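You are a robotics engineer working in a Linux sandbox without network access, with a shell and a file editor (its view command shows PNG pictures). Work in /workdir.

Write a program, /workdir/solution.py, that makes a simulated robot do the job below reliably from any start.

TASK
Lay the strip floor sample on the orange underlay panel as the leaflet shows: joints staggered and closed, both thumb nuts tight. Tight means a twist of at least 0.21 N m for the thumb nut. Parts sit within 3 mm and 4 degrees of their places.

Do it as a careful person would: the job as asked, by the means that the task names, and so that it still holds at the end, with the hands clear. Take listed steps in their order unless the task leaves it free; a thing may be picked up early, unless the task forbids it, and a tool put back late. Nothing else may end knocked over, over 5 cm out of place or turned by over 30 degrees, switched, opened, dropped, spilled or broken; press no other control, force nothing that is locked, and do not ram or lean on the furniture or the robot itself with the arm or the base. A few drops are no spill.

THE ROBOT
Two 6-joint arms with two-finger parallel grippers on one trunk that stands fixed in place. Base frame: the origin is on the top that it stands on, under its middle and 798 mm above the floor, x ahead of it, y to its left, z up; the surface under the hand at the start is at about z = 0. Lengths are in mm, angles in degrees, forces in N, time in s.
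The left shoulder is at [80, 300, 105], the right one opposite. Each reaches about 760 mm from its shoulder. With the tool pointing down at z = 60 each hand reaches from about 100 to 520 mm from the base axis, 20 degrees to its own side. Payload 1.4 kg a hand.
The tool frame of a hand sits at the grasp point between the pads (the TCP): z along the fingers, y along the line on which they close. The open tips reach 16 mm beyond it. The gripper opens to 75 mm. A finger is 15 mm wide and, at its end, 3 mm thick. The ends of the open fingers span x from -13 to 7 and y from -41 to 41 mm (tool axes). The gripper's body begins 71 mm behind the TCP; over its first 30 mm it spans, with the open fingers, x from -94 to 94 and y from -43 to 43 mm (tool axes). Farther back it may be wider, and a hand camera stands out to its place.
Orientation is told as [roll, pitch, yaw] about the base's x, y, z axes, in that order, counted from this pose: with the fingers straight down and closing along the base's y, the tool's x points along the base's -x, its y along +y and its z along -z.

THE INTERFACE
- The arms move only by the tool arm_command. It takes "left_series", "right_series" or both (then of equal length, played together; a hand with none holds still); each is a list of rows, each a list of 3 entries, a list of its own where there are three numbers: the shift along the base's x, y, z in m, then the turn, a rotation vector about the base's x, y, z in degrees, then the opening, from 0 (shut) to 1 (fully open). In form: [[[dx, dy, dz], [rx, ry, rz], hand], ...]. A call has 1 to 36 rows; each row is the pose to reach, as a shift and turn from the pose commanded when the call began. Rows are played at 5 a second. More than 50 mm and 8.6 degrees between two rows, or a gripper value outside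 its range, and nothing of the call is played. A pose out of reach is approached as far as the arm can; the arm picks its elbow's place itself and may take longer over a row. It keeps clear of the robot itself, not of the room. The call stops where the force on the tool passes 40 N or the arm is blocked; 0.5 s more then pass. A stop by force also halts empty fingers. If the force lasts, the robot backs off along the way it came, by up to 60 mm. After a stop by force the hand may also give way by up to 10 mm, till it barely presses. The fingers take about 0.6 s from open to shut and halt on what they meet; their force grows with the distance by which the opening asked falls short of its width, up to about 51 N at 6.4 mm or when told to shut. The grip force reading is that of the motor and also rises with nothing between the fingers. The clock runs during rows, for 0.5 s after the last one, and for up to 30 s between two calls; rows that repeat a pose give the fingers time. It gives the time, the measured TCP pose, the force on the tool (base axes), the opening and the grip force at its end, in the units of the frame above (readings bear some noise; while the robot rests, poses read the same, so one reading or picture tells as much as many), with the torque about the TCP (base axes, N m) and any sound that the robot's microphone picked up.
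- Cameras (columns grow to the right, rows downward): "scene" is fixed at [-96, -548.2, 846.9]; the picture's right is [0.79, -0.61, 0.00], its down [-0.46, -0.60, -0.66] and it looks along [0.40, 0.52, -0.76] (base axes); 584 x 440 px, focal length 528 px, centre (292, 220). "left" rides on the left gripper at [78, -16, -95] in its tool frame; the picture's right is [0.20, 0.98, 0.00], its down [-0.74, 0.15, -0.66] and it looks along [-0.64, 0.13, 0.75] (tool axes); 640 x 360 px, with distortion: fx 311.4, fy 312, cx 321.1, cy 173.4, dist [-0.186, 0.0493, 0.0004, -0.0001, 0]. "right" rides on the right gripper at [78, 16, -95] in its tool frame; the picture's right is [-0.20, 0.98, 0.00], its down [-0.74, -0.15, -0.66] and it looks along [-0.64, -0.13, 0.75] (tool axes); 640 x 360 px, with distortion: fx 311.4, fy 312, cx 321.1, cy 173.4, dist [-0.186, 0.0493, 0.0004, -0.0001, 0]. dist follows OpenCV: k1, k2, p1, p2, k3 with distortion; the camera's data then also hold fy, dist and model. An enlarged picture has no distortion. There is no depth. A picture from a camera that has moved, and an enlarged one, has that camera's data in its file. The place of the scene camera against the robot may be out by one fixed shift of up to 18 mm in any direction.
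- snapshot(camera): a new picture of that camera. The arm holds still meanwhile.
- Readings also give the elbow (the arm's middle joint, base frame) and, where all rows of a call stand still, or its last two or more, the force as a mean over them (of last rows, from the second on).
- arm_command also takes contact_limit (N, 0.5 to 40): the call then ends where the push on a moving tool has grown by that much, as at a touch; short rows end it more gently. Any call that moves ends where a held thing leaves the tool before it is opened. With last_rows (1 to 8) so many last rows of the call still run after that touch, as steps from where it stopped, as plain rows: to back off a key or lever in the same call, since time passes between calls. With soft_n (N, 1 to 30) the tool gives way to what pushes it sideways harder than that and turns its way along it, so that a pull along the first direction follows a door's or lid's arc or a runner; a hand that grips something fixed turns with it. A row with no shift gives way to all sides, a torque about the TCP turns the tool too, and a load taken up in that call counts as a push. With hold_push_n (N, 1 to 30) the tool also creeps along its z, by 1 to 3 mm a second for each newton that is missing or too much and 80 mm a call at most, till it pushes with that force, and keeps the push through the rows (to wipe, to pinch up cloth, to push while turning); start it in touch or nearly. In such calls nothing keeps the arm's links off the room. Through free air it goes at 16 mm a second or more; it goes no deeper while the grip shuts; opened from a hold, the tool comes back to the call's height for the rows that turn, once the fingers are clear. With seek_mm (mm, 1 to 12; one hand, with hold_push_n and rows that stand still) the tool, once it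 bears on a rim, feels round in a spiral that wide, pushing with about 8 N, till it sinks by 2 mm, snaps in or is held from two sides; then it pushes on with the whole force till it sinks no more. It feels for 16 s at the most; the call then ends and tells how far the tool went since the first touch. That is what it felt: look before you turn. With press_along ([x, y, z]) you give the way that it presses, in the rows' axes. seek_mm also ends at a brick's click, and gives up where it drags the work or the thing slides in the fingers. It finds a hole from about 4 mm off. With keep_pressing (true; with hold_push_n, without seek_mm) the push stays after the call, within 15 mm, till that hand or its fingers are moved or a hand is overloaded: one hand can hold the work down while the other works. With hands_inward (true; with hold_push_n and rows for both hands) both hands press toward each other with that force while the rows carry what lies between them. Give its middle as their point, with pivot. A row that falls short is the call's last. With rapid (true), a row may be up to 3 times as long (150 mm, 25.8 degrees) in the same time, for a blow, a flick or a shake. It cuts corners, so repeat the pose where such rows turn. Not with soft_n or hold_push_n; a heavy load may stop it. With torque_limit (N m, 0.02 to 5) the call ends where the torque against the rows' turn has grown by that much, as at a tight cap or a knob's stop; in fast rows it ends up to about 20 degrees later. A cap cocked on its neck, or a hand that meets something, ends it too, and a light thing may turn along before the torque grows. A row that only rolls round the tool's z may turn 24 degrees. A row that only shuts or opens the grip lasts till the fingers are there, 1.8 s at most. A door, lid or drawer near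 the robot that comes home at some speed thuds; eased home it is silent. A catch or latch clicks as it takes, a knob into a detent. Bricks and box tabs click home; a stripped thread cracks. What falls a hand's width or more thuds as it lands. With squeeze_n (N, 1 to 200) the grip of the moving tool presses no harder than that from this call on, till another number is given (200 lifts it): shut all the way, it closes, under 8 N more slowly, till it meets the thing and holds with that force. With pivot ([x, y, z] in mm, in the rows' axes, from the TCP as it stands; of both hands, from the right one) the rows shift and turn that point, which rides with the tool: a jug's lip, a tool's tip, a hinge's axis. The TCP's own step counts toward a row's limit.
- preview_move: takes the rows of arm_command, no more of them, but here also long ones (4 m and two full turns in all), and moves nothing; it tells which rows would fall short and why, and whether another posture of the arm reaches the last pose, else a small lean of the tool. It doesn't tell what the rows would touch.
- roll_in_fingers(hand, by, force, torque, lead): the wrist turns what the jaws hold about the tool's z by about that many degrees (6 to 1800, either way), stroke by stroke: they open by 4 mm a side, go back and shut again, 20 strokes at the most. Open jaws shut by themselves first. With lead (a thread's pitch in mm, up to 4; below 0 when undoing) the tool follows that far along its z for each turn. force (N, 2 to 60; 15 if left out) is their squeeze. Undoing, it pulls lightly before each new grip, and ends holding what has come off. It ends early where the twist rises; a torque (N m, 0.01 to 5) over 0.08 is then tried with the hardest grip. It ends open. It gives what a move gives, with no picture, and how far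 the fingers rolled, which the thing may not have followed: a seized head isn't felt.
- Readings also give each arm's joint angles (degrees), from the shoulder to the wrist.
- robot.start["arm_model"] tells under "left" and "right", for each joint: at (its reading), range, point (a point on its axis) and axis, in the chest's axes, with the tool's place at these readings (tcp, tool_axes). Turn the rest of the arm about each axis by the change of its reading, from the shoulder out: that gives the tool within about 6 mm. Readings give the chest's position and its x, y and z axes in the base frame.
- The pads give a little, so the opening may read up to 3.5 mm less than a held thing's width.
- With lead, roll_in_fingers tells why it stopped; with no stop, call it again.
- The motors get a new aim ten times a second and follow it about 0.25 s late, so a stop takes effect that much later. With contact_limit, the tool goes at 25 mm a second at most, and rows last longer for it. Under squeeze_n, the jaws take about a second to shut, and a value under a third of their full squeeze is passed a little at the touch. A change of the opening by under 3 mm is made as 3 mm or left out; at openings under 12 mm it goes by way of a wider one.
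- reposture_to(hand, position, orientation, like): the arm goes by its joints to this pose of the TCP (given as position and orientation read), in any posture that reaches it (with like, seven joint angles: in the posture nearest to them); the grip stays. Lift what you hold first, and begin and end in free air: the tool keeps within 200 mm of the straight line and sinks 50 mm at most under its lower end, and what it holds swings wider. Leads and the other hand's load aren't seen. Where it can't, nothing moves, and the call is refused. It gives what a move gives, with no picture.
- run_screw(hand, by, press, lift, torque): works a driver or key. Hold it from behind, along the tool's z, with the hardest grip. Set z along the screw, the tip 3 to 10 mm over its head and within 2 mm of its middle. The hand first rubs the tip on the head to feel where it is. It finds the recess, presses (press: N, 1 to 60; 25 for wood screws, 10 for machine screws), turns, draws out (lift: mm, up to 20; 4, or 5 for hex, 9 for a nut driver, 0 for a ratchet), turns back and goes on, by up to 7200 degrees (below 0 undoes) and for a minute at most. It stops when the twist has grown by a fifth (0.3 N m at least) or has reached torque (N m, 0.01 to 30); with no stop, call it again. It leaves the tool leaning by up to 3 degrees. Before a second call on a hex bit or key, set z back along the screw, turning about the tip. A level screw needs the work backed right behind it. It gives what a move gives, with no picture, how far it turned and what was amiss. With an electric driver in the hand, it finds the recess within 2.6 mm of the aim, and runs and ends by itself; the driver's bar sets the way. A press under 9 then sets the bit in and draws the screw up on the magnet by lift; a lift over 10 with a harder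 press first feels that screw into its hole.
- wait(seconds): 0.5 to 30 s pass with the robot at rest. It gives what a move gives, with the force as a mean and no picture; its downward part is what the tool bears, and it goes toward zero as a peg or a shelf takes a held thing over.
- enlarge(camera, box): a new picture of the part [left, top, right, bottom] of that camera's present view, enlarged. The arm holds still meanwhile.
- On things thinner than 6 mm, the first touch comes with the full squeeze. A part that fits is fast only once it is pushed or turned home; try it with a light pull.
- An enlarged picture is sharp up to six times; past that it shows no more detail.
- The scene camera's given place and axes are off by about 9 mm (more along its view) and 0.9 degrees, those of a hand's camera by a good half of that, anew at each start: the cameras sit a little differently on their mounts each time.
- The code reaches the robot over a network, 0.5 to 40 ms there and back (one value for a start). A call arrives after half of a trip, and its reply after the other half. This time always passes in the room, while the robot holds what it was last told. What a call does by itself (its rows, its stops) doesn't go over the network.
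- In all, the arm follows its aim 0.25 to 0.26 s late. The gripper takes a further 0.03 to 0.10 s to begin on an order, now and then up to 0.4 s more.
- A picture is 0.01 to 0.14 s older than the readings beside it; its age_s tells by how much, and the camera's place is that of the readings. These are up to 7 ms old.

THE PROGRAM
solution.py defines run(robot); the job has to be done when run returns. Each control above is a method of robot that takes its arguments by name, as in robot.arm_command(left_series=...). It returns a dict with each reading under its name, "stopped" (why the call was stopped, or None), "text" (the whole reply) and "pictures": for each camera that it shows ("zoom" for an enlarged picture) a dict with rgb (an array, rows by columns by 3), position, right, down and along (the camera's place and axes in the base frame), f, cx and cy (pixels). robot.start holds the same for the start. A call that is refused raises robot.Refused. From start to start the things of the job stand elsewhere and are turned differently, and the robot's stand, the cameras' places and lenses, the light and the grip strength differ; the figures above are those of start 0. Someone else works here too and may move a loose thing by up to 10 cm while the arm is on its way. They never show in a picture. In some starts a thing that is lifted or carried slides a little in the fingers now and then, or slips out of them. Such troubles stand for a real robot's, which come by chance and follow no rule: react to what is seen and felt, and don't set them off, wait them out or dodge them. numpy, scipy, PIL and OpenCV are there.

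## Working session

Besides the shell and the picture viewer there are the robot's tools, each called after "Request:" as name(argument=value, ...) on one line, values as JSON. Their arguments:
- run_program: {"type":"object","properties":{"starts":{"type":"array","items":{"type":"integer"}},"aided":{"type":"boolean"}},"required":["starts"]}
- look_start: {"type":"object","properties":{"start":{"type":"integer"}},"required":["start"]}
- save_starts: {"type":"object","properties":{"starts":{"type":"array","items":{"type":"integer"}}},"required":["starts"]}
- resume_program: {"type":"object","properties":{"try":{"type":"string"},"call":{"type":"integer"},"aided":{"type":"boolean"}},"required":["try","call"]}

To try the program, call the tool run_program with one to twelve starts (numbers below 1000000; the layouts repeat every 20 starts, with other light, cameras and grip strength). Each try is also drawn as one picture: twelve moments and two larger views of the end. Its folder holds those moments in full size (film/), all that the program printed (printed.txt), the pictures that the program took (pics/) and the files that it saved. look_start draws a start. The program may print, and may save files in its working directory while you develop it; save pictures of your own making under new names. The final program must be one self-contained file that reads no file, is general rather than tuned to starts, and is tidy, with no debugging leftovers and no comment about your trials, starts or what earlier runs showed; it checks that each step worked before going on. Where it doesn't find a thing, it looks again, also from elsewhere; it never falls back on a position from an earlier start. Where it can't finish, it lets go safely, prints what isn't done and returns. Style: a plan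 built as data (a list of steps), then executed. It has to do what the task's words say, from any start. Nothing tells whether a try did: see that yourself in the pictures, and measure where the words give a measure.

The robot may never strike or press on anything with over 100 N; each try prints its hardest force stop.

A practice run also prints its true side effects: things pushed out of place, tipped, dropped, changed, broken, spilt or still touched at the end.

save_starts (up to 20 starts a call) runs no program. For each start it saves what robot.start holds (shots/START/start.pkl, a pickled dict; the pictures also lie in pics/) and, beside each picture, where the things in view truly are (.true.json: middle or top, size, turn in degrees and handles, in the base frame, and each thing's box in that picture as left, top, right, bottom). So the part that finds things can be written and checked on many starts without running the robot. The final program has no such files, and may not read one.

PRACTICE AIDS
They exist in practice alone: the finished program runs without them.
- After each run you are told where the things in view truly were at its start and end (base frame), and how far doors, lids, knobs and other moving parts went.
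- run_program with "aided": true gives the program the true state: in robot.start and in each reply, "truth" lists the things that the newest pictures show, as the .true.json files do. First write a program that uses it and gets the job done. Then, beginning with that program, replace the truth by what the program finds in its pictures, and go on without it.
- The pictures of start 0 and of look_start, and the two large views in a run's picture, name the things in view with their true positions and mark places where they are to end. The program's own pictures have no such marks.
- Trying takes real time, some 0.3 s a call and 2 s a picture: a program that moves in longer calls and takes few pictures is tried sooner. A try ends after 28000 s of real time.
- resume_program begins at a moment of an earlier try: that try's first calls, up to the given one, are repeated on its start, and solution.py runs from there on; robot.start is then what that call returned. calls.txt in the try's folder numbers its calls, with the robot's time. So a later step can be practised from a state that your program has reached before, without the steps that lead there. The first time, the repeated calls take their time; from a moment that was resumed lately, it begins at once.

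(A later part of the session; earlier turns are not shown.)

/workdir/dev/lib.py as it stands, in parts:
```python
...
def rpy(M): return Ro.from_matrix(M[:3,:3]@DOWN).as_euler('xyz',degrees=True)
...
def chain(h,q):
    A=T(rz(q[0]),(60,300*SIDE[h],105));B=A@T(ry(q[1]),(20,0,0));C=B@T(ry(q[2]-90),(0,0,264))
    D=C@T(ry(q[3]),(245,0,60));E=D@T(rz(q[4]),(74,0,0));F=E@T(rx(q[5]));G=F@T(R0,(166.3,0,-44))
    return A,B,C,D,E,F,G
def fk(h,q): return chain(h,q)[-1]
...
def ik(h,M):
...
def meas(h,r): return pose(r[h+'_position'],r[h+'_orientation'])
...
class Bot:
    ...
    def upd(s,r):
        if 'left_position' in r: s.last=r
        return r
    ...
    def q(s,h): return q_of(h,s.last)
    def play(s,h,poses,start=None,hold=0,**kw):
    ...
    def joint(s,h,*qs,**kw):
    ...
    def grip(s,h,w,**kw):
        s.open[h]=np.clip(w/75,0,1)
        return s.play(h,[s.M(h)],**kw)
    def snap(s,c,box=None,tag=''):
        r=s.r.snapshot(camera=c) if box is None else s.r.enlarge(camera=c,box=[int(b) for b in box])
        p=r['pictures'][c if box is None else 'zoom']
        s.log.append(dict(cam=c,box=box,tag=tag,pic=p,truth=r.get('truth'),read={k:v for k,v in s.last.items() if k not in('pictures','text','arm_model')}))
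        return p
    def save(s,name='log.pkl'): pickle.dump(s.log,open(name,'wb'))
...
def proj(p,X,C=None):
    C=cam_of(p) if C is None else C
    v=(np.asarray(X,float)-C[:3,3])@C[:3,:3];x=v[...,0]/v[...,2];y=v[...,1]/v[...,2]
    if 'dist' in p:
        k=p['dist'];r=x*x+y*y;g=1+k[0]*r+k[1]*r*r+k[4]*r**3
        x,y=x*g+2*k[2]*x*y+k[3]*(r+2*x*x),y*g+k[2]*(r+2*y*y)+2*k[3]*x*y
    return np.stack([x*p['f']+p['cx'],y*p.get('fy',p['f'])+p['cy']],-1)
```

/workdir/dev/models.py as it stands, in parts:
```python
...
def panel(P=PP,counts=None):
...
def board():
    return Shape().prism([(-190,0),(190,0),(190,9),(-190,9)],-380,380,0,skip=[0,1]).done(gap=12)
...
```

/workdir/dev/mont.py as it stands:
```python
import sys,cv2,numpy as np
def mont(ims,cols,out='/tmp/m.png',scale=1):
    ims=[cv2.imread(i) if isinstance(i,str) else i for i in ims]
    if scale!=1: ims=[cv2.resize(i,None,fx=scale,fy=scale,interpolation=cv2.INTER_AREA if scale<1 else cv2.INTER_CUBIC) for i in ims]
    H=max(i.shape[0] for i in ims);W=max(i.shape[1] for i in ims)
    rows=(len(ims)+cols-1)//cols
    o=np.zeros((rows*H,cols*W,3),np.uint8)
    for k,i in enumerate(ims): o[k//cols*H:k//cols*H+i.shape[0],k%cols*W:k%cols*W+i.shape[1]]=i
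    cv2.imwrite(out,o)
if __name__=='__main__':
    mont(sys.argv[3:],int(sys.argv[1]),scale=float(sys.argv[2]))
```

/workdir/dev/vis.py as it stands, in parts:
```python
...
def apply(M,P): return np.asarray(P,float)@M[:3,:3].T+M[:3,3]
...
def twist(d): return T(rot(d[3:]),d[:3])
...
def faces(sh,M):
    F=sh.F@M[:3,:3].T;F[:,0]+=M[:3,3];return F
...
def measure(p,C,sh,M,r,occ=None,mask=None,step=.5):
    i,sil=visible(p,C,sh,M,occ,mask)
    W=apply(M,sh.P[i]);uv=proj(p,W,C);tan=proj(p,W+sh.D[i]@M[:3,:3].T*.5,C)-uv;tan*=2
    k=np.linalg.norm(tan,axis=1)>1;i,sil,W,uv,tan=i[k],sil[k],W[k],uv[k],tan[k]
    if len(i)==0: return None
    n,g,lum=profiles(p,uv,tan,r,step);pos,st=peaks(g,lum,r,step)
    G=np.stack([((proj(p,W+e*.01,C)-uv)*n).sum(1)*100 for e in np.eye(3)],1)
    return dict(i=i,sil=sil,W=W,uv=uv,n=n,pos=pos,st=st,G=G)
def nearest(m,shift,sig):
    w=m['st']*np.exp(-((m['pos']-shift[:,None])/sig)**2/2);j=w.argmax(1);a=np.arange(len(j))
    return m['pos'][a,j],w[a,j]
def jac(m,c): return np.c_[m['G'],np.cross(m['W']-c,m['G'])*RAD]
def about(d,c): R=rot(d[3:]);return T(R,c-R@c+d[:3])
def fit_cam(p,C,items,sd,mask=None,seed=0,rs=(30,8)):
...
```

View /tmp/m.png

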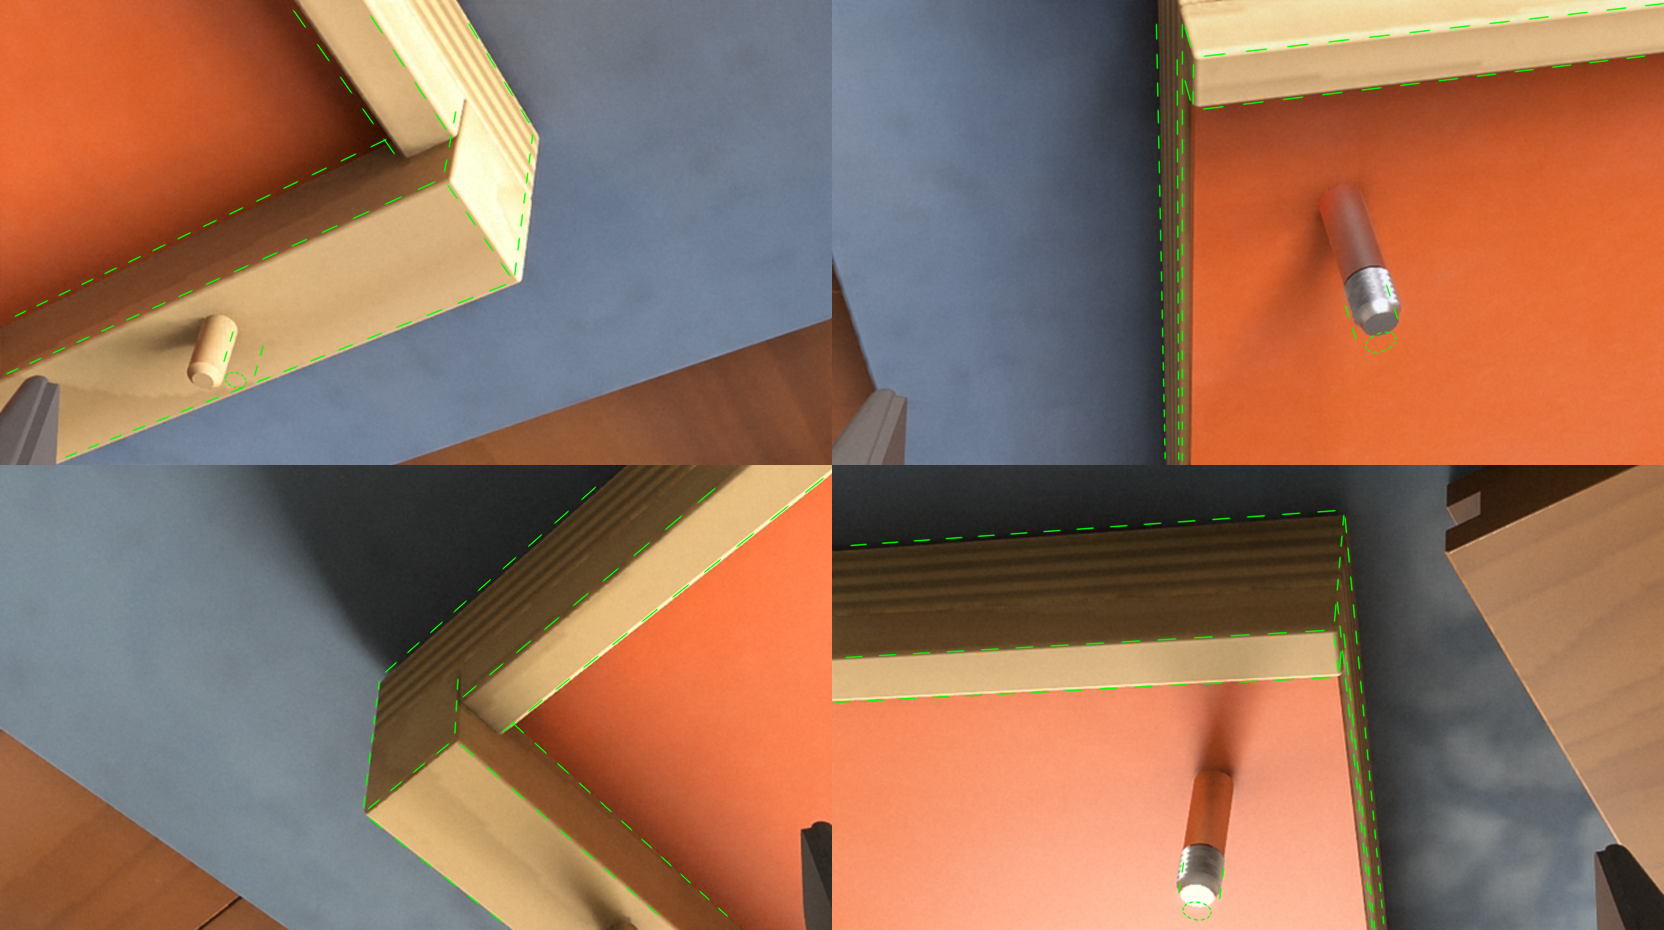

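```bash
cd /workdir/dev; export OMP_NUM_THREADS=1 OPENBLAS_NUM_THREADS=1; sed -i 's/^PP=.*/PP=dict(base=18,floor=22.3,rail=9.7,railh=30.5,wall=22,wallh=40.6,dx=80,dy=116.5,dr=3,sx=90,sy=-101,sr=4,top=50.5,dtop=54,hx=131,hy=127.5)/' models.py; python3 t2.py | tail -1
cat > k1.py <<'E'
from models import *
P,data=pickle.load(open('/tmp/cal.pkl','rb'))
def chain2(h,q,e):
    # e: per-link small twists
    return chain(h,q)
def axes(h,q):
    A,B,C,D,E,F,G=chain(h,q)
    return [(A[:3,3],A[:3,2]),(B[:3,3],B[:3,1]),(C[:3,3],C[:3,1]),(D[:3,3],D[:3,1]),(E[:3,3],E[:3,2]),(F[:3,3],F[:3,0])]
for run in ['006_start0','006_start14']:
  for h in SIDE:
    D=[d for d in data if d['run']==run and d['l']['cam']==h and d['q']>.7]
    rows=[]
    for d in D:
        M=meas(h,d['l']['read']);q=ik(h,M);Ct=d['C']@inv(CAM[h]);qt=ik(h,Ct)
        if qt is None: continue
        rows.append(np.r_[q,qt-q,Ct[:3,3]-M[:3,3],rv(Ct[:3,:3]@M[:3,:3].T),q-d['l']['tag']])
    rows=np.array(rows);print(run,h,len(rows));print('mean',rows.mean(0)[6:]);print('sd',rows.std(0)[6:])
    if run=='006_start0' and h=='left': print(np.array2string(rows[np.argsort(rows[:,5])][:,:18],precision=1))
E
python3 k1.py
```

```text
6 0.813 {'base': 17.9, 'top': 49.44, 'dtop': 55.22, 'sr': 4.32, 'dr': 2.58, 'floor': 22.24, 'rail': 9.44, 'railh': 30.5, 'wall': 21.78, 'wallh': 40.73, 'dx': 80.32, 'dy': 114.52, 'sx': 90.36, 'sy': -100.87}
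006_start0 left 36
mean [-1.91 -3.53  4.31 -4.74 -0.17 -6.17 -9.   -8.24 -1.15 -3.67 -1.62  3.64 -0.01 -0.05 -0.18  0.08  0.   -0.04]
sd [0.76 1.11 1.07 1.31 0.54 0.86 4.69 4.68 4.26 1.1  0.65 0.4  0.34 0.56 0.66 0.38 0.41 0.4 ]
[[ -36.7    3.2  104.5   54.1   -3.7 -112.    -1.7   -2.9    3.5   -4.9    0.5   -5.6   -0.6   -9.2    5.8   -3.6   -2.2    3.8]
 [ -50.    23.9   78.2   76.     1.4 -109.5   -1.9   -2.4    4.4   -5.9    0.1   -6.1   -2.9  -14.1   -2.4   -3.3   -2.3    4.3]
 [ -20.1   -4.5  112.9   58.8  -40.5 -107.7   -1.3   -3.9    3.6   -5.5    0.1   -5.9   -2.1   -5.2    5.3   -1.7   -1.4    3.1]
 [ -41.4   17.8   76.9   79.5   -3.7 -105.5   -1.8   -3.1    4.8   -5.9    0.2   -6.    -1.4  -12.2    0.3   -3.    -2.4    4.2]
 [  -9.3   -3.4  111.5   68.6  -36.8 -103.6   -0.6   -4.2    3.8   -5.2   -0.6   -5.1   -0.3   -3.3    3.9   -1.4   -2.2    3.4]
 [ -19.7   -7.3  109.1   59.3  -28.6  -97.1   -1.6   -4.1    3.7   -5.     0.3   -5.7   -2.8   -6.8    7.4   -2.4   -2.     3.2]
 [ -46.     0.9  100.    62.1    2.5  -92.    -2.6   -2.2    3.1   -4.6    0.8   -6.2   -4.3  -14.7    2.5   -3.8   -1.8    3.5]
 [ -55.2    1.1  101.3   57.6    0.9  -88.3   -2.8   -1.5    2.4   -4.4    1.    -6.5   -6.6  -16.1    2.4   -3.8   -0.8    3.7]
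 [ -18.7   -5.8  102.9   70.1  -33.1  -58.1   -1.7   -4.6    4.4   -5.7   -0.1   -6.1   -4.8   -8.8    4.    -2.3   -1.9    3.2]
 [ -30.1    3.    90.2   73.4  -16.8  -54.5   -2.2   -4.2    5.    -5.9    0.1   -6.1   -5.9  -12.6    2.1   -3.    -2.1    3.5]
 [ -40.5   13.8   92.1   65.2    0.3  -53.8   -1.6   -3.2    4.9   -5.9   -0.3   -5.7   -4.5  -13.4   -2.    -3.8   -2.2    4. ]
 [ -47.1    1.7  106.8   54.2   -2.5  -50.5   -2.7   -2.6    3.6   -5.1    0.6   -6.5   -8.5  -15.9    0.8   -4.    -1.3    3.6]
 [ -39.    19.9   74.1   81.7    3.1  -41.3   -2.3   -5.3    6.2   -4.8   -0.4   -6.5  -14.6  -11.6    3.4   -3.5   -2.5    4.1]
 [ -33.9   11.1   90.3   63.9  -11.6  -35.2   -1.8   -4.     5.4   -6.2    0.1   -5.8   -6.8  -12.9    1.    -3.4   -2.     3.6]
 [ -22.8   -5.8  108.3   65.   -27.1  -22.8   -1.6   -4.8    4.9   -5.8   -0.4   -6.1   -6.2  -10.     1.3   -2.8   -2.     3.5]
 [ -31.    15.5   84.    82.9  -33.6  -20.    -2.1   -5.2    6.6   -7.7   -0.5   -7.1  -10.4  -12.4   -1.3   -1.7   -1.7    3.8]
 [ -10.2   -2.7  113.7   69.1  -35.8  -15.7   -1.    -5.     4.9   -5.8   -1.    -5.7   -4.4   -8.6   -0.5   -1.7   -2.2    3.6]
 [ -46.9    6.5   99.4   71.2    3.8  -11.9   -2.3   -3.2    4.7   -5.3   -0.5   -6.7  -11.3  -13.6   -6.8   -3.9   -2.     4.3]
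 [ -48.6    6.3   95.1   79.5   -0.8    7.7   -2.4   -3.5    5.1   -5.7   -0.8   -7.   -13.5  -12.5   -8.3   -3.6   -1.8    4.6]
 [ -51.2   13.8   90.8   72.2   20.3   17.6   -1.7   -3.2    5.3   -5.2   -0.9   -6.1  -13.3   -8.6  -10.    -4.9   -2.1    3.9]
 [ -48.1    9.    89.    77.8   -2.3   28.2   -2.6   -3.9    5.7   -5.9   -0.3   -6.6  -15.1  -11.2   -6.8   -3.6   -1.7    3.9]
 [ -43.6   -4.   103.9   55.4   -0.5   31.9   -2.3   -3.9    4.8   -4.8    0.3   -6.1  -13.6   -9.5   -1.7   -4.5   -1.     3.2]
 [ -51.7   -9.7  112.5   57.7    2.5   39.9   -2.7   -3.4    4.1   -4.3   -0.1   -6.3  -14.5   -9.1   -4.1   -4.5   -0.5    3.1]
 [ -40.3   -8.8  110.5   49.2   -1.6   44.2   -1.8   -4.     4.4   -4.2    0.1   -5.7  -12.4   -6.6   -0.4   -4.5   -0.8    3.1]
 [ -41.9    3.5  103.2   60.4    2.1   48.5   -1.8   -4.     5.3   -5.1   -0.3   -5.9  -13.2   -7.    -4.2   -4.1   -1.7    3.8]
 [ -51.3   -4.7  118.    46.5   25.1   48.9   -2.    -2.9    3.8   -3.5   -0.1   -6.2  -12.8   -5.2   -5.8   -5.5   -1.5    3.2]
 [ -46.7   -4.1  111.9   46.2   -1.9   57.8   -2.2   -3.6    4.5   -4.6    0.3   -5.7  -13.9   -6.6   -1.3   -4.2   -0.6    2.9]
 [ -27.9  -14.8  108.2   78.1   -2.5   72.7   -1.    -4.9    4.4   -3.7   -1.1   -5.5  -10.5   -3.8   -3.5   -3.7   -2.4    4.2]
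 [ -75.7   -1.4   85.    85.5   35.3   82.3   -3.4   -0.9    2.2   -1.5    0.    -8.6  -17.    -3.7   -7.4   -5.3    0.2    3.5]
 [ -36.5  -17.8  117.6   61.6    2.4   85.9   -1.4   -4.2    3.8   -3.2   -0.5   -5.6  -10.2   -2.8   -1.5   -4.3   -1.6    3.6]
 [ -63.4   -0.6  112.6   59.4   44.    87.6   -2.1   -1.6    2.6   -1.6   -0.3   -7.7  -13.     0.9   -6.1   -5.9   -1.5    3.3]
 [ -14.7    8.4   83.2   80.2  -22.8   87.7    0.    -4.8    6.    -5.2   -1.1   -4.1   -8.1   -1.4    0.1   -2.3   -1.8    3.6]
 [ -74.6    7.1   98.2   76.4   35.5   88.1   -2.3   -1.     2.5   -2.4   -0.9   -7.7  -14.1   -0.8   -8.3   -5.4   -0.6    4.1]
 [ -38.9  -10.8  113.7   50.     2.2   88.7   -1.3   -3.6    3.8   -3.6   -0.2   -5.3   -9.9   -2.5    0.3   -4.4   -1.1    3.3]
 [ -28.    -5.9  105.    61.8   -3.8   94.3   -0.4   -4.1    4.3   -3.9   -0.8   -4.6   -8.2   -0.6    0.5   -3.7   -1.8    3.6]
 [ -51.2  -20.2   94.6   84.1    8.9  112.    -3.8   -3.     2.7   -2.6    0.8   -7.7  -12.3   -4.1    0.1   -4.6   -0.7    3.5]]
006_start0 right 35
mean [ 1.1  -0.48  0.16  1.11 -2.85 -0.22 -2.79 -4.72  1.22 -2.35 -1.67  0.42  0.04 -0.09 -0.05 -0.   -0.03  0.05]
sd [0.59 0.67 0.8  0.38 0.27 0.58 2.52 3.47 2.42 0.14 0.4  0.29 0.31 0.78 0.79 0.52 0.35 0.54]
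006_start14 left 35
mean [-1.57 -0.76  1.54 -1.49  2.81 -1.66 -2.66 -1.55 -2.42  1.14 -1.77  0.91 -0.02 -0.09 -0.05  0.02  0.03 -0.01]
sd [0.32 0.89 1.05 0.64 0.38 0.38 1.66 1.99 1.76 0.46 0.41 0.35 0.24 0.69 0.86 0.6  0.3  0.41]
006_start14 right 36
mean [ 1.13 -1.58  0.71  0.16  0.18 -4.23 -6.47  2.12  4.14 -0.58 -1.79  4.95 -0.02 -0.07 -0.08  0.    0.04 -0.06]
sd [0.96 0.87 0.86 1.03 0.66 1.05 2.47 2.41 1.47 1.18 1.64 0.53 0.24 0.68 0.66 0.49 0.32 0.34]
```

```bash
cd /workdir/dev; export OMP_NUM_THREADS=1 OPENBLAS_NUM_THREADS=1; cat > t5.py <<'E'
from models import *
P,data=pickle.load(open('/tmp/cal.pkl','rb'))
P.update(dy=116.5,dtop=54,dr=3,sr=4,top=50.3)
sh=panel(P);B=board()
for run in ['006_start0','006_start14']:
    D=[d for d in data if d['run']==run];Mb=D[0]['Mb'];Mp=D[0]['Mp']
    for it in range(5):
        Hs=np.eye(4)*1e-3;gs=np.zeros(4)
        for d in D:
            d['Mb']=Mb
            d['C'],d['q'],d['cov']=fit_cam(d['p'],d['C'],[(sh,Mp),(B,Mb)],[4,4,4,1,1,1],d['mask'],rs=(8,) if it<3 else ())
            c=d['C'][:3,3]
            m=measure(d['p'],d['C'],sh,Mp,4,None,d['mask']);y,w=nearest(m,np.zeros(len(m['i'])),1);J=-jac(m,c)
            m2=measure(d['p'],d['C'],B,Mb,8,faces(sh,Mp),d['mask'])
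            if not m2: continue
            y2,w2=nearest(m2,np.zeros(len(m2['i'])),3 if it<2 else 1)
            A=np.r_[np.c_[J,np.zeros((len(y),4))],np.c_[-jac(m2,c),jac(m2,Mb[:3,3])[:,[0,1,2,5]]]];y=np.r_[y,y2];w=np.r_[w,w2]
            H=A.T@(A*w[:,None]);g=A.T@(w*y);K=np.linalg.solve(H[:6,:6]+np.eye(6)*1e-3,H[:6,6:])
            Hs+=H[6:,6:]-H[6:,:6]@K;gs+=g[6:]-K.T@g[:6]
        x=np.linalg.solve(Hs,gs);Mb=about(np.r_[x[:3],0,0,x[3]],Mb[:3,3])@Mb
    print(x,Mb[:3,3],rv(Mb[:3,:3]),np.mean([d['q'] for d in D]),np.median([np.sqrt(np.diag(d['cov'])) for d in D],0))
for d in data: d['p'].pop('feat')
pickle.dump((P,data),open('/tmp/cal2.pkl','wb'))
E
python3 t5.py
cat > k2.py <<'E'
from models import *
P,data=pickle.load(open('/tmp/cal2.pkl','rb'))
def torq(h,q):
    A,B,C,D,E,F,G=chain(h,q)
    ms=[(1,1.5,apply(B,(0,0,132))),(2,1.0,apply(C,(120,0,55))),(3,.45,apply(D,(60,0,0))),(4,.4,apply(E,(20,0,0))),(5,.8,apply(F,(70,0,-15)))]
    ax=[(A[:3,3],A[:3,2]),(B[:3,3],B[:3,1]),(C[:3,3],C[:3,1]),(D[:3,3],D[:3,1]),(E[:3,3],E[:3,2]),(F[:3,3],F[:3,0])]
    return np.array([sum(np.cross(p-o,(0,0,-9.81*m))@a for k,m,p in ms if k>=j)/1000 for j,(o,a) in enumerate(ax)])
def model(h,q,tau,sg,x,use):
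    dq=x[:6].copy()
    if 'comp' in use: dq+=x[18:24]*tau
    if 'lash' in use: dq+=x[24:30]*sg
    if 'gain' in use: dq+=x[30:36]*(q-[0,0,90,70,0,0])/50
    if 'play' in use: dq+=x[36:42]*np.tanh(tau/.1)
    W=twist(x[12:18]) if 'base' in use else twist(x[12:18]*[1,1,0,0,0,0])
    b=T(p=(60,300*SIDE[h],0))
    return b@W@inv(b)@fk(h,q+dq)@CAM[h]@twist(x[6:12])
import sys
for use in [[],['comp'],['comp','base'],['comp','lash'],['comp','gain'],['comp','play'],['comp','lash','gain','play','base']]:
 print(use)
 for run in ['006_start0','006_start14']:
  for h in SIDE:
    D=[d for d in data if d['run']==run and d['l']['cam']==h]
    Q=[ik(h,meas(h,d['l']['read'])) for d in D];TA=[torq(h,q) for q in Q];SG=[np.sign(d['l']['tag']-q) for d,q in zip(D,Q)]
    ok=[k for k,d in enumerate(D) if d['q']>.75]
    Ls=[np.linalg.cholesky(np.linalg.inv(d['cov']*9+np.diag([.3,.3,.3,.05,.05,.05])**2)).T for d in D]
    def err(x):
        o=[]
        for k in ok:
            C=model(h,Q[k],TA[k],SG[k],x,use);o.append(np.r_[D[k]['C'][:3,3]-C[:3,3],rv(D[k]['C'][:3,:3]@C[:3,:3].T)])
        return np.array(o)
    def res(x): return np.r_[np.concatenate([Ls[k]@e for k,e in zip(ok,err(x))]),x/np.r_[[5]*6,[4]*3,[.5]*3,[4]*3,[1]*3,[3]*24]]
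    r=least_squares(res,np.zeros(42),loss='soft_l1');x=r.x;e=err(x)
    print(' ',run,h,len(ok),round(r.cost),'rms',np.sqrt((e**2).mean(0)))
    if use in(['comp'],) or len(use)>3: print('     off',x[:6],'cam',x[6:12],'base',x[12:18],'\n     comp',x[18:24],'lash',x[24:30],'gain',x[30:36],'play',x[36:42])
E
python3 k2.py
```

```text
[-0.01  0.03  0.01 -0.  ] [327.26  56.57  -0.31] [  0.     0.   -88.98] 0.8119703948145705 [0.21 0.16 0.14 0.03 0.04 0.03]
[-0.  0.  0. -0.] [391.14 -49.82  -0.05] [ -0.    -0.   -90.03] 0.8152024405340926 [0.19 0.14 0.16 0.03 0.04 0.03]
[]
  006_start0 left 35 225 rms [1.16 0.91 1.13 0.18 0.19 0.19]
  006_start0 right 35 203 rms [1.09 0.79 1.05 0.15 0.15 0.19]
  006_start14 left 31 169 rms [0.85 0.77 1.13 0.18 0.18 0.14]
  006_start14 right 33 265 rms [1.39 1.05 1.11 0.25 0.2  0.22]
['comp']
  006_start0 left 35 202 rms [1.2  0.94 1.06 0.19 0.15 0.18]
     off [ 0.99 -0.14  0.41 -3.66 -1.08 -3.26] cam [-2.33 -5.64  1.54 -0.28 -0.23 -0.12] base [-19.67   0.45   0.     0.    -0.     0.  ] 
     comp [ 0.    0.04 -0.11  0.46  0.04  2.46] lash [0. 0. 0. 0. 0. 0.] gain [0. 0. 0. 0. 0. 0.] play [0. 0. 0. 0. 0. 0.]
  006_start0 right 35 181 rms [0.92 0.68 0.93 0.15 0.17 0.19]
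     off [ 0.19 -0.11 -1.35  0.8  -2.32 -1.12] cam [ 0.89 -1.85 -5.44  0.12 -0.02 -0.08] base [-3.08  3.89 -0.   -0.   -0.   -0.  ] 
     comp [-0.    0.05  0.19  0.26  0.24 -0.44] lash [0. 0. 0. 0. 0. 0.] gain [0. 0. 0. 0. 0. 0.] play [0. 0. 0. 0. 0. 0.]
  006_start14 left 31 136 rms [0.76 0.71 0.99 0.15 0.13 0.14]
     off [-0.44 -0.73 -0.31 -0.68  2.1  -0.68] cam [-2.11 -1.21  0.93  0.09  0.26  0.34] base [-4.02 -2.81  0.   -0.   -0.    0.  ] 
     comp [0.   0.08 0.11 0.21 0.1  0.91] lash [0. 0. 0. 0. 0. 0.] gain [0. 0. 0. 0. 0. 0.] play [0. 0. 0. 0. 0. 0.]
  006_start14 right 33 235 rms [1.13 0.91 1.15 0.22 0.14 0.21]
     off [-0.77  0.22 -1.56 -0.79  0.76 -6.08] cam [ 2.08  0.23 -6.68 -0.42  0.23  0.04] base [-8.53  4.55  0.   -0.    0.   -0.  ] 
     comp [ 0.    0.02  0.24  0.09 -0.7  -1.28] lash [0. 0. 0. 0. 0. 0.] gain [0. 0. 0. 0. 0. 0.] play [0. 0. 0. 0. 0. 0.]
['comp', 'base']
  006_start0 left 35 105 rms [0.65 0.68 0.54 0.1  0.08 0.15]
  006_start0 right 35 90 rms [0.72 0.62 0.43 0.09 0.1  0.12]
  006_start14 left 31 78 rms [0.67 0.61 0.59 0.08 0.07 0.11]
  006_start14 right 33 84 rms [0.63 0.62 0.35 0.07 0.09 0.14]
['comp', 'lash']
  006_start0 left 35 195 rms [1.24 0.95 1.04 0.2  0.15 0.16]
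  006_start0 right 35 177 rms [0.92 0.66 0.92 0.14 0.16 0.19]
  006_start14 left 31 131 rms [0.75 0.71 0.97 0.15 0.12 0.14]
  006_start14 right 33 224 rms [1.12 0.88 1.04 0.2  0.16 0.2 ]
['comp', 'gain']
  006_start0 left 35 192 rms [1.16 0.85 1.09 0.2  0.13 0.17]
  006_start0 right 35 162 rms [0.92 0.67 0.89 0.15 0.14 0.18]
  006_start14 left 31 126 rms [0.69 0.67 1.03 0.16 0.1  0.11]
  006_start14 right 33 222 rms [1.05 0.89 1.19 0.21 0.11 0.2 ]
['comp', 'play']
  006_start0 left 35 195 rms [1.15 0.97 1.07 0.18 0.14 0.18]
  006_start0 right 35 180 rms [0.92 0.7  0.91 0.15 0.17 0.19]
  006_start14 left 31 134 rms [0.74 0.71 0.98 0.15 0.12 0.14]
  006_start14 right 33 228 rms [1.08 0.86 1.2  0.21 0.15 0.21]
['comp', 'lash', 'gain', 'play', 'base']
  006_start0 left 35 85 rms [0.62 0.67 0.56 0.09 0.08 0.12]
     off [ 0.44  1.25 -0.72 -3.64 -1.71 -3.92] cam [-2.05 -5.69  1.99 -0.17 -0.25 -0.16] base [-15.18   4.54  -0.09   0.2   -1.2    0.02] 
     comp [-0.   -0.13  0.11  0.31 -0.03  0.05] lash [-0.06 -0.    0.01  0.01 -0.02 -0.03] gain [-0.18  1.23  0.14  0.06 -0.35 -0.02] play [ 0.    0.44 -0.26  0.04  0.1   0.17]
  006_start0 right 35 77 rms [0.7  0.59 0.44 0.08 0.09 0.12]
     off [ 0.55  0.24 -0.61  1.12 -1.71 -0.68] cam [ 0.67 -1.79 -5.92  0.12  0.01 -0.04] base [ 1.57  1.44 -2.38 -0.04 -1.04  0.02] 
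     comp [-0.    0.09  0.01  0.18  0.26 -0.76] lash [-0.02  0.02  0.01 -0.01 -0.02 -0.  ] gain [-0.16 -0.29  0.28  0.11 -0.13 -0.05] play [-0.    0.09 -0.22  0.1   0.06  0.02]
  006_start14 left 31 64 rms [0.64 0.57 0.53 0.06 0.08 0.08]
     off [-0.78 -0.08  0.85 -0.64  1.58 -1.04] cam [-2.2  -1.29  1.17  0.2   0.22  0.29] base [ 0.3  -1.24 -1.32 -0.37 -1.34 -0.03] 
     comp [ 0.    0.18 -0.18  0.31 -0.52 -0.53] lash [-0.   -0.    0.01 -0.01 -0.02 -0.02] gain [-0.25 -0.78  0.21 -0.03 -0.76 -0.05] play [-0.   -0.03  0.3   0.12  0.08 -0.06]
  006_start14 right 33 67 rms [0.59 0.58 0.32 0.06 0.07 0.09]
     off [-0.12  1.08 -0.51 -0.85  1.47 -5.34] cam [ 1.49 -0.13 -6.33 -0.31  0.32  0.12] base [-1.56  0.84 -0.39 -0.08 -1.75 -0.01] 
     comp [-0.   -0.01  0.12  0.27 -0.3   0.13] lash [-0.05 -0.01  0.   -0.02 -0.02 -0.02] gain [-0.29  0.43  0.08  0.08 -0.51 -0.  ] play [-0.    0.38 -0.18  0.05  0.1  -0.05]
```

```bash
cd /workdir; cat > solution.py <<'E'
import sys; sys.path.insert(0,'/workdir/dev')
from lib import *
def run(robot):
    b=Bot(robot);h='left';out=[]
    qc=np.array([-30,15,85,75,0,-40.]);M=fk(h,qc)
    r=b.upd(robot.reposture_to(hand=h,position=M[:3,3].tolist(),orientation=rpy(M).tolist()));print(r['text'])
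    def go(q,n=1,hold=0):
        nonlocal qc
        t=time.time()
        r=b.play(h,[fk(h,qc+(q-qc)*(i+1)/n) for i in range(n)],start=fk(h,qc),hold=hold);qc=q.copy()
        qm=ik(h,b.M(h));out.append((qc,qm,r['clock'],r[h+'_wrist_force']));print(r['clock'],qc,qm-qc,r[h+'_wrist_force'],round(time.time()-t,2))
    go(qc);go(qc)
    for d in [.3]*8+[-.3]*12+[2,0,-.1,-1.5,-.1,-.1,-.1,-.1]:
        go(qc+d*np.array([1,1,-1,1,1,1]))
    go(qc+[10,10,-10,-10,10,10],n=4);go(qc);go(qc-[10,10,-10,-10,10,10],n=4);go(qc)
    go(qc+[10,10,-10,-10,10,10],n=12);go(qc);go(qc-[10,10,-10,-10,10,10],n=12);go(qc)
    b.joint(h,[-25,10,85,75,0,-20])
    for w in [75,50,25,0]:
        r=b.grip(h,w);print(r['left_width'],r['left_finger_force'],r['clock']);b.snap(h);b.snap(h,[160,90,480,270])
    b.joint('right',[25,10,85,75,0,20]) if 0 else None
    b.grip(h,75);b.joint(h,[5,0,80,60,-60,0])
    b.snap('scene');p=b.log[-1]['pic'];u=proj(p,b.M(h)[:3,3]);b.snap('scene',[u[0]-90,u[1]-90,u[0]+90,u[1]+45])
    b.joint('right',[10,0,85,40,0,0]);b.joint(h,[-60,10,90,70,0,90])
    b.joint('right',[75,-25,120,20,0,0]);b.snap('right')
    b.joint(h,[-60,10,90,70,0,0]);b.snap('right')
    b.save()
E
```

```text
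(no output)
```

Request:
run_program(starts=[0])

```text
start 0: the program crashed; ended at 43 s after 56 calls; force stops 0; side effects: none; picture: runs/007_start0/film.png
truly, at the start (base frame, mm): underlay panel middle [327.0, 56.0, 36.0], turned -89.0 degrees; long floor strip middle [186.0, 276.0, 18.0], turned -70.0 degrees; short floor strip middle [143.0, -49.0, 18.0], turned -64.0 degrees; short floor strip middle [293.0, -339.0, 16.0], turned -92.0 degrees; long floor strip middle [288.0, 291.0, 18.0], turned -90.0 degrees; long floor strip middle [370.0, 293.0, 18.0], turned -89.0 degrees; short floor strip middle [208.0, -180.0, 18.0], turned -100.0 degrees; short floor strip middle [408.0, -213.0, 18.0], turned -151.0 degrees; long floor strip middle [480.0, 312.0, 18.0], turned 0.0 degrees; skirting board middle [306.0, 404.0, 34.0], turned 1.0 degrees; threshold bar middle [494.0, -332.0, 15.0], turned 178.0 degrees; thumb nut middle [518.0, 395.0, 12.0], turned -25.0 degrees; thumb nut middle [517.0, -205.0, 16.0], turned -82.0 degrees; blue work board middle [328.0, 56.0, 5.0], turned -89.0 degrees; strip floor leaflet middle [676.0, 124.0, 133.0], turned -87.0 degrees; spirit level middle [630.0, -515.0, 26.0], turned 0.0 degrees
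truly, at the end (base frame, mm): underlay panel middle [327.0, 56.0, 36.0], turned -89.0 degrees; long floor strip middle [186.0, 276.0, 18.0], turned -70.0 degrees; short floor strip middle [143.0, -49.0, 18.0], turned -64.0 degrees; short floor strip middle [293.0, -339.0, 16.0], turned -92.0 degrees; long floor strip middle [288.0, 291.0, 18.0], turned -90.0 degrees; long floor strip middle [370.0, 293.0, 18.0], turned -89.0 degrees; short floor strip middle [208.0, -180.0, 18.0], turned -100.0 degrees; short floor strip middle [408.0, -213.0, 18.0], turned -151.0 degrees; long floor strip middle [480.0, 312.0, 18.0], turned 0.0 degrees; skirting board middle [306.0, 404.0, 34.0], turned 1.0 degrees; threshold bar middle [494.0, -332.0, 15.0], turned 178.0 degrees; thumb nut middle [518.0, 395.0, 12.0], turned -25.0 degrees; thumb nut middle [517.0, -205.0, 16.0], turned -82.0 degrees; spirit level middle [630.0, -515.0, 26.0], turned 0.0 degrees; blue work board middle [328.0, 56.0, 5.0], turned -89.0 degrees; strip floor leaflet middle [676.0, 124.0, 133.0], turned -87.0 degrees
1.1] 0.67
19.5 [-29.3  15.7  84.3  75.7   0.7 -39.3] [-0.26  0.02 -0.23  0.23  0.24 -0.16] [-1.3, 1.0, -1.4] 0.71
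20.3 [-30.8  14.2  85.8  74.2  -0.8 -40.8] [-0.1   0.63 -0.78  0.6   0.28 -0.1 ] [0.3, -0.8, -0.4] 0.67
21.0 [-30.9  14.1  85.9  74.1  -0.9 -40.9] [ 0.04  0.45 -0.51  0.42  0.01  0.03] [0.8, -0.1, 0.0] 0.66
21.7 [-31.  14.  86.  74.  -1. -41.] [ 0.06  0.3  -0.29  0.24  0.03  0.05] [0.0, -0.6, -0.1] 1.4
22.5 [-31.1  13.9  86.1  73.9  -1.1 -41.1] [ 0.07  0.38 -0.37  0.34  0.15 -0.04] [-0.6, 0.0, -0.9] 0.85
23.2 [-31.2  13.8  86.2  73.8  -1.2 -41.2] [-0.09  0.46 -0.47  0.45  0.26 -0.09] [-0.9, -0.6, -0.3] 0.8
24.7 [-21.2  23.8  76.2  63.8   8.8 -31.2] [-0.32  0.16 -0.64  0.7   0.07 -0.11] [-3.4, 1.6, -1.3] 1.33
25.4 [-21.2  23.8  76.2  63.8   8.8 -31.2] [-0.15  0.19 -0.69  0.7   0.05 -0.04] [-0.4, -0.3, -0.4] 0.74
26.7 [-31.2  13.8  86.2  73.8  -1.2 -41.2] [-0.21  0.38 -0.46  0.26  0.12 -0.21] [-1.9, 1.4, -0.9] 1.39
27.5 [-31.2  13.8  86.2  73.8  -1.2 -41.2] [-0.18  0.35 -0.43  0.25  0.11 -0.18] [-0.1, 0.0, 0.3] 1.27
30.4 [-21.2  23.8  76.2  63.8   8.8 -31.2] [-0.13 -0.25 -0.28  0.56 -0.02 -0.19] [2.4, -1.8, 1.4] 2.75
31.1 [-21.2  23.8  76.2  63.8   8.8 -31.2] [-0.15 -0.26 -0.21  0.51 -0.02 -0.21] [0.1, 0.0, 0.3] 0.7
34.1 [-31.2  13.8  86.2  73.8  -1.2 -41.2] [ 0.31  0.32  0.08 -0.28 -0.01  0.3 ] [-1.2, 0.5, -1.8] 2.73
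34.8 [-31.2  13.8  86.2  73.8  -1.2 -41.2] [ 0.34  0.24  0.17 -0.36  0.06  0.24] [0.1, 0.9, -1.6] 1.54
74.9 0.1 36.5
49.9 0.0 37.5
25.0 0.1 38.5
0.0 39.3 39.5
Traceback (most recent call last):
  File "solution.py", line 22, in run
    b.snap('scene');p=b.log[-1]['pic'];u=proj(p,b.M(h)[:3,3]);b.snap('scene',[u[0]-90,u[1]-90,u[0]+90,u[1]+45])
                                                              ~~~~~~^^^^^^^^^^^^^^^^^^^^^^^^^^^^^^^^^^^^^^^^^^^
  File "/workdir/dev/lib.py", line 91, in snap
    r=s.r.snapshot(camera=c) if box is None else s.r.enlarge(camera=c,box=[int(b) for b in box])
                                                 ~~~~~~~~~~~^^^^^^^^^^^^^^^^^^^^^^^^^^^^^^^^^^^^
Refused: -43 is not a number from 0 to 440
```

```bash
cd /workdir; cat runs/007_start0/printed.txt | sed 's/  */ /g' | tail -n +2 | grep -v '^right\|^chest'; python3 dev/mont.py 3 0.9 $(ls runs/007_start0/pics/*.png | tail -n +4 | sed -n '1p;2p;4p;6p;7p;8p;10p;11p;12p')
```

```text
left_position: [330.5, 111.0, 133.4]
left_orientation: [-3.5, -4.0, 9.9]
left_wrist_force: [-1.3, 1.3, -2.4]
left_torque: [-0.05, -0.04, 0.0]
left_width: 74.9
left_finger_force: 0.1
left_joint angles: [30.0, 15.1, 0.0, 85.1, 74.5, 89.9, 39.8]
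left_elbow: [137.0, 256.1, 360.2]
1.8 [-30. 15. 85. 75. 0. -40.] [-0.05 0.14 -0.02 -0.08 -0.15 0.05] [0.0, -0.1, 0.4] 1.13
2.6 [-30. 15. 85. 75. 0. -40.] [-0.05 0.14 -0.02 -0.08 -0.15 0.05] [-0.3, -0.3, -0.1] 1.12
3.3 [-29.7 15.3 84.7 75.3 0.3 -39.7] [-0.14 -0.09 0.14 0.01 -0.08 -0.04] [-1.1, 1.4, -0.6] 1.18
4.0 [-29.4 15.6 84.4 75.6 0.6 -39.4] [ 0.05 -0.35 0.26 -0.14 -0.41 -0.05] [-1.4, 0.5, -0.1] 1.16
4.8 [-29.1 15.9 84.1 75.9 0.9 -39.1] [-0.07 -0.36 0.22 -0.16 -0.28 -0.07] [0.2, 0.3, 0.3] 1.13
5.5 [-28.8 16.2 83.8 76.2 1.2 -38.8] [ 0.07 -0.38 0.26 -0.17 -0.21 -0.04] [0.3, -0.3, -0.7] 1.01
6.2 [-28.5 16.5 83.5 76.5 1.5 -38.5] [-0.09 -0.34 0.2 -0.07 -0.06 -0.2 ] [0.1, -0.1, 0.5] 1.61
7.0 [-28.2 16.8 83.2 76.8 1.8 -38.2] [ 0.06 -0.13 -0.07 0.1 -0.34 -0.07] [-0.9, 0.4, -1.1] 0.99
7.7 [-27.9 17.1 82.9 77.1 2.1 -37.9] [-0.06 -0.12 0.01 -0.01 -0.11 -0.19] [-0.9, 0.9, 0.1] 1.01
8.5 [-27.6 17.4 82.6 77.4 2.4 -37.6] [-0.1 -0.32 0.19 -0.06 0.03 -0.25] [-0.1, 0.5, -1.0] 1.04
9.2 [-27.9 17.1 82.9 77.1 2.1 -37.9] [-0.03 -0.07 0.01 0.1 0.26 -0.18] [-0.1, -1.0, 0.3] 1.0
9.9 [-28.2 16.8 83.2 76.8 1.8 -38.2] [ 0.13 0.21 -0.07 0.06 0.05 0.09] [0.7, -0.5, 0.5] 1.04
10.7 [-28.5 16.5 83.5 76.5 1.5 -38.5] [ 0.34 0.47 -0.37 0.17 -0.1 0.2 ] [0.7, -0.6, 0.1] 0.98
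11.4 [-28.8 16.2 83.8 76.2 1.2 -38.8] [ 0.06 0.41 -0.22 0.17 0.28 0.04] [1.3, 0.2, -0.3] 1.56
12.2 [-29.1 15.9 84.1 75.9 0.9 -39.1] [ 0.14 0.2 0.14 -0.04 0.12 0.23] [2.9, -2.3, 0.9] 0.94
12.9 [-29.4 15.6 84.4 75.6 0.6 -39.4] [ 0.25 0.5 -0.23 0.31 -0.06 0.22] [0.3, -0.2, 0.4] 0.89
13.6 [-29.7 15.3 84.7 75.3 0.3 -39.7] [-0.08 0.34 -0.29 0.33 0.3 0.02] [1.0, -0.2, 0.4] 0.91
14.4 [-30. 15. 85. 75. -0. -40.] [ 0.09 0.28 -0.1 0.06 0.07 0.19] [1.9, -0.8, 1.2] 0.89
15.1 [-30.3 14.7 85.3 74.7 -0.3 -40.3] [ 0.1 0.39 -0.26 0.23 0.02 0.19] [-0.1, -0.3, 1.0] 0.83
15.8 [-30.6 14.4 85.6 74.4 -0.6 -40.6] [-0.02 0.33 -0.14 0.18 0.33 0.18] [1.4, -0.4, -0.2] 0.89
16.6 [-30.9 14.1 85.9 74.1 -0.9 -40.9] [ 0.12 0.67 -0.53 0.56 0.22 0.31] [-1.7, 0.8, -1.3] 1.72
17.3 [-31.2 13.8 86.2 73.8 -1.2 -41.2] [ 0.25 0.46 -0.4 0.27 0.06 0.44] [1.0, -0.6, 0.0] 0.82
18.1 [-29.2 15.8 84.2 75.8 0.8 -39.2] [-0.32 -0.01 -0.13 0.13 0.21 -0.21] [-1.8, 2.2, -1.0] 0.75
18.8 [-29.2 15.8 84.2 75.8 0.8 -39.2] [-0.19 -0.02 -0.23 0.1 0.06 -0.18] [1.2, -0.2, 1.1] 0.67
19.5 [-29.3 15.7 84.3 75.7 0.7 -39.3] [-0.26 0.02 -0.23 0.23 0.24 -0.16] [-1.3, 1.0, -1.4] 0.71
20.3 [-30.8 14.2 85.8 74.2 -0.8 -40.8] [-0.1 0.63 -0.78 0.6 0.28 -0.1 ] [0.3, -0.8, -0.4] 0.67
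21.0 [-30.9 14.1 85.9 74.1 -0.9 -40.9] [ 0.04 0.45 -0.51 0.42 0.01 0.03] [0.8, -0.1, 0.0] 0.66
21.7 [-31. 14. 86. 74. -1. -41.] [ 0.06 0.3 -0.29 0.24 0.03 0.05] [0.0, -0.6, -0.1] 1.4
22.5 [-31.1 13.9 86.1 73.9 -1.1 -41.1] [ 0.07 0.38 -0.37 0.34 0.15 -0.04] [-0.6, 0.0, -0.9] 0.85
23.2 [-31.2 13.8 86.2 73.8 -1.2 -41.2] [-0.09 0.46 -0.47 0.45 0.26 -0.09] [-0.9, -0.6, -0.3] 0.8
24.7 [-21.2 23.8 76.2 63.8 8.8 -31.2] [-0.32 0.16 -0.64 0.7 0.07 -0.11] [-3.4, 1.6, -1.3] 1.33
25.4 [-21.2 23.8 76.2 63.8 8.8 -31.2] [-0.15 0.19 -0.69 0.7 0.05 -0.04] [-0.4, -0.3, -0.4] 0.74
26.7 [-31.2 13.8 86.2 73.8 -1.2 -41.2] [-0.21 0.38 -0.46 0.26 0.12 -0.21] [-1.9, 1.4, -0.9] 1.39
27.5 [-31.2 13.8 86.2 73.8 -1.2 -41.2] [-0.18 0.35 -0.43 0.25 0.11 -0.18] [-0.1, 0.0, 0.3] 1.27
30.4 [-21.2 23.8 76.2 63.8 8.8 -31.2] [-0.13 -0.25 -0.28 0.56 -0.02 -0.19] [2.4, -1.8, 1.4] 2.75
31.1 [-21.2 23.8 76.2 63.8 8.8 -31.2] [-0.15 -0.26 -0.21 0.51 -0.02 -0.21] [0.1, 0.0, 0.3] 0.7
34.1 [-31.2 13.8 86.2 73.8 -1.2 -41.2] [ 0.31 0.32 0.08 -0.28 -0.01 0.3 ] [-1.2, 0.5, -1.8] 2.73
34.8 [-31.2 13.8 86.2 73.8 -1.2 -41.2] [ 0.34 0.24 0.17 -0.36 0.06 0.24] [0.1, 0.9, -1.6] 1.54
74.9 0.1 36.5
49.9 0.0 37.5
25.0 0.1 38.5
0.0 39.3 39.5
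Traceback (most recent call last):
 File "solution.py", line 22, in run
 b.snap('scene');p=b.log[-1]['pic'];u=proj(p,b.M(h)[:3,3]);b.snap('scene',[u[0]-90,u[1]-90,u[0]+90,u[1]+45])
 ~~~~~~^^^^^^^^^^^^^^^^^^^^^^^^^^^^^^^^^^^^^^^^^^^
 File "/workdir/dev/lib.py", line 91, in snap
 r=s.r.snapshot(camera=c) if box is None else s.r.enlarge(camera=c,box=[int(b) for b in box])
 ~~~~~~~~~~~^^^^^^^^^^^^^^^^^^^^^^^^^^^^^^^^^^^^
Refused: -43 is not a number from 0 to 440
```

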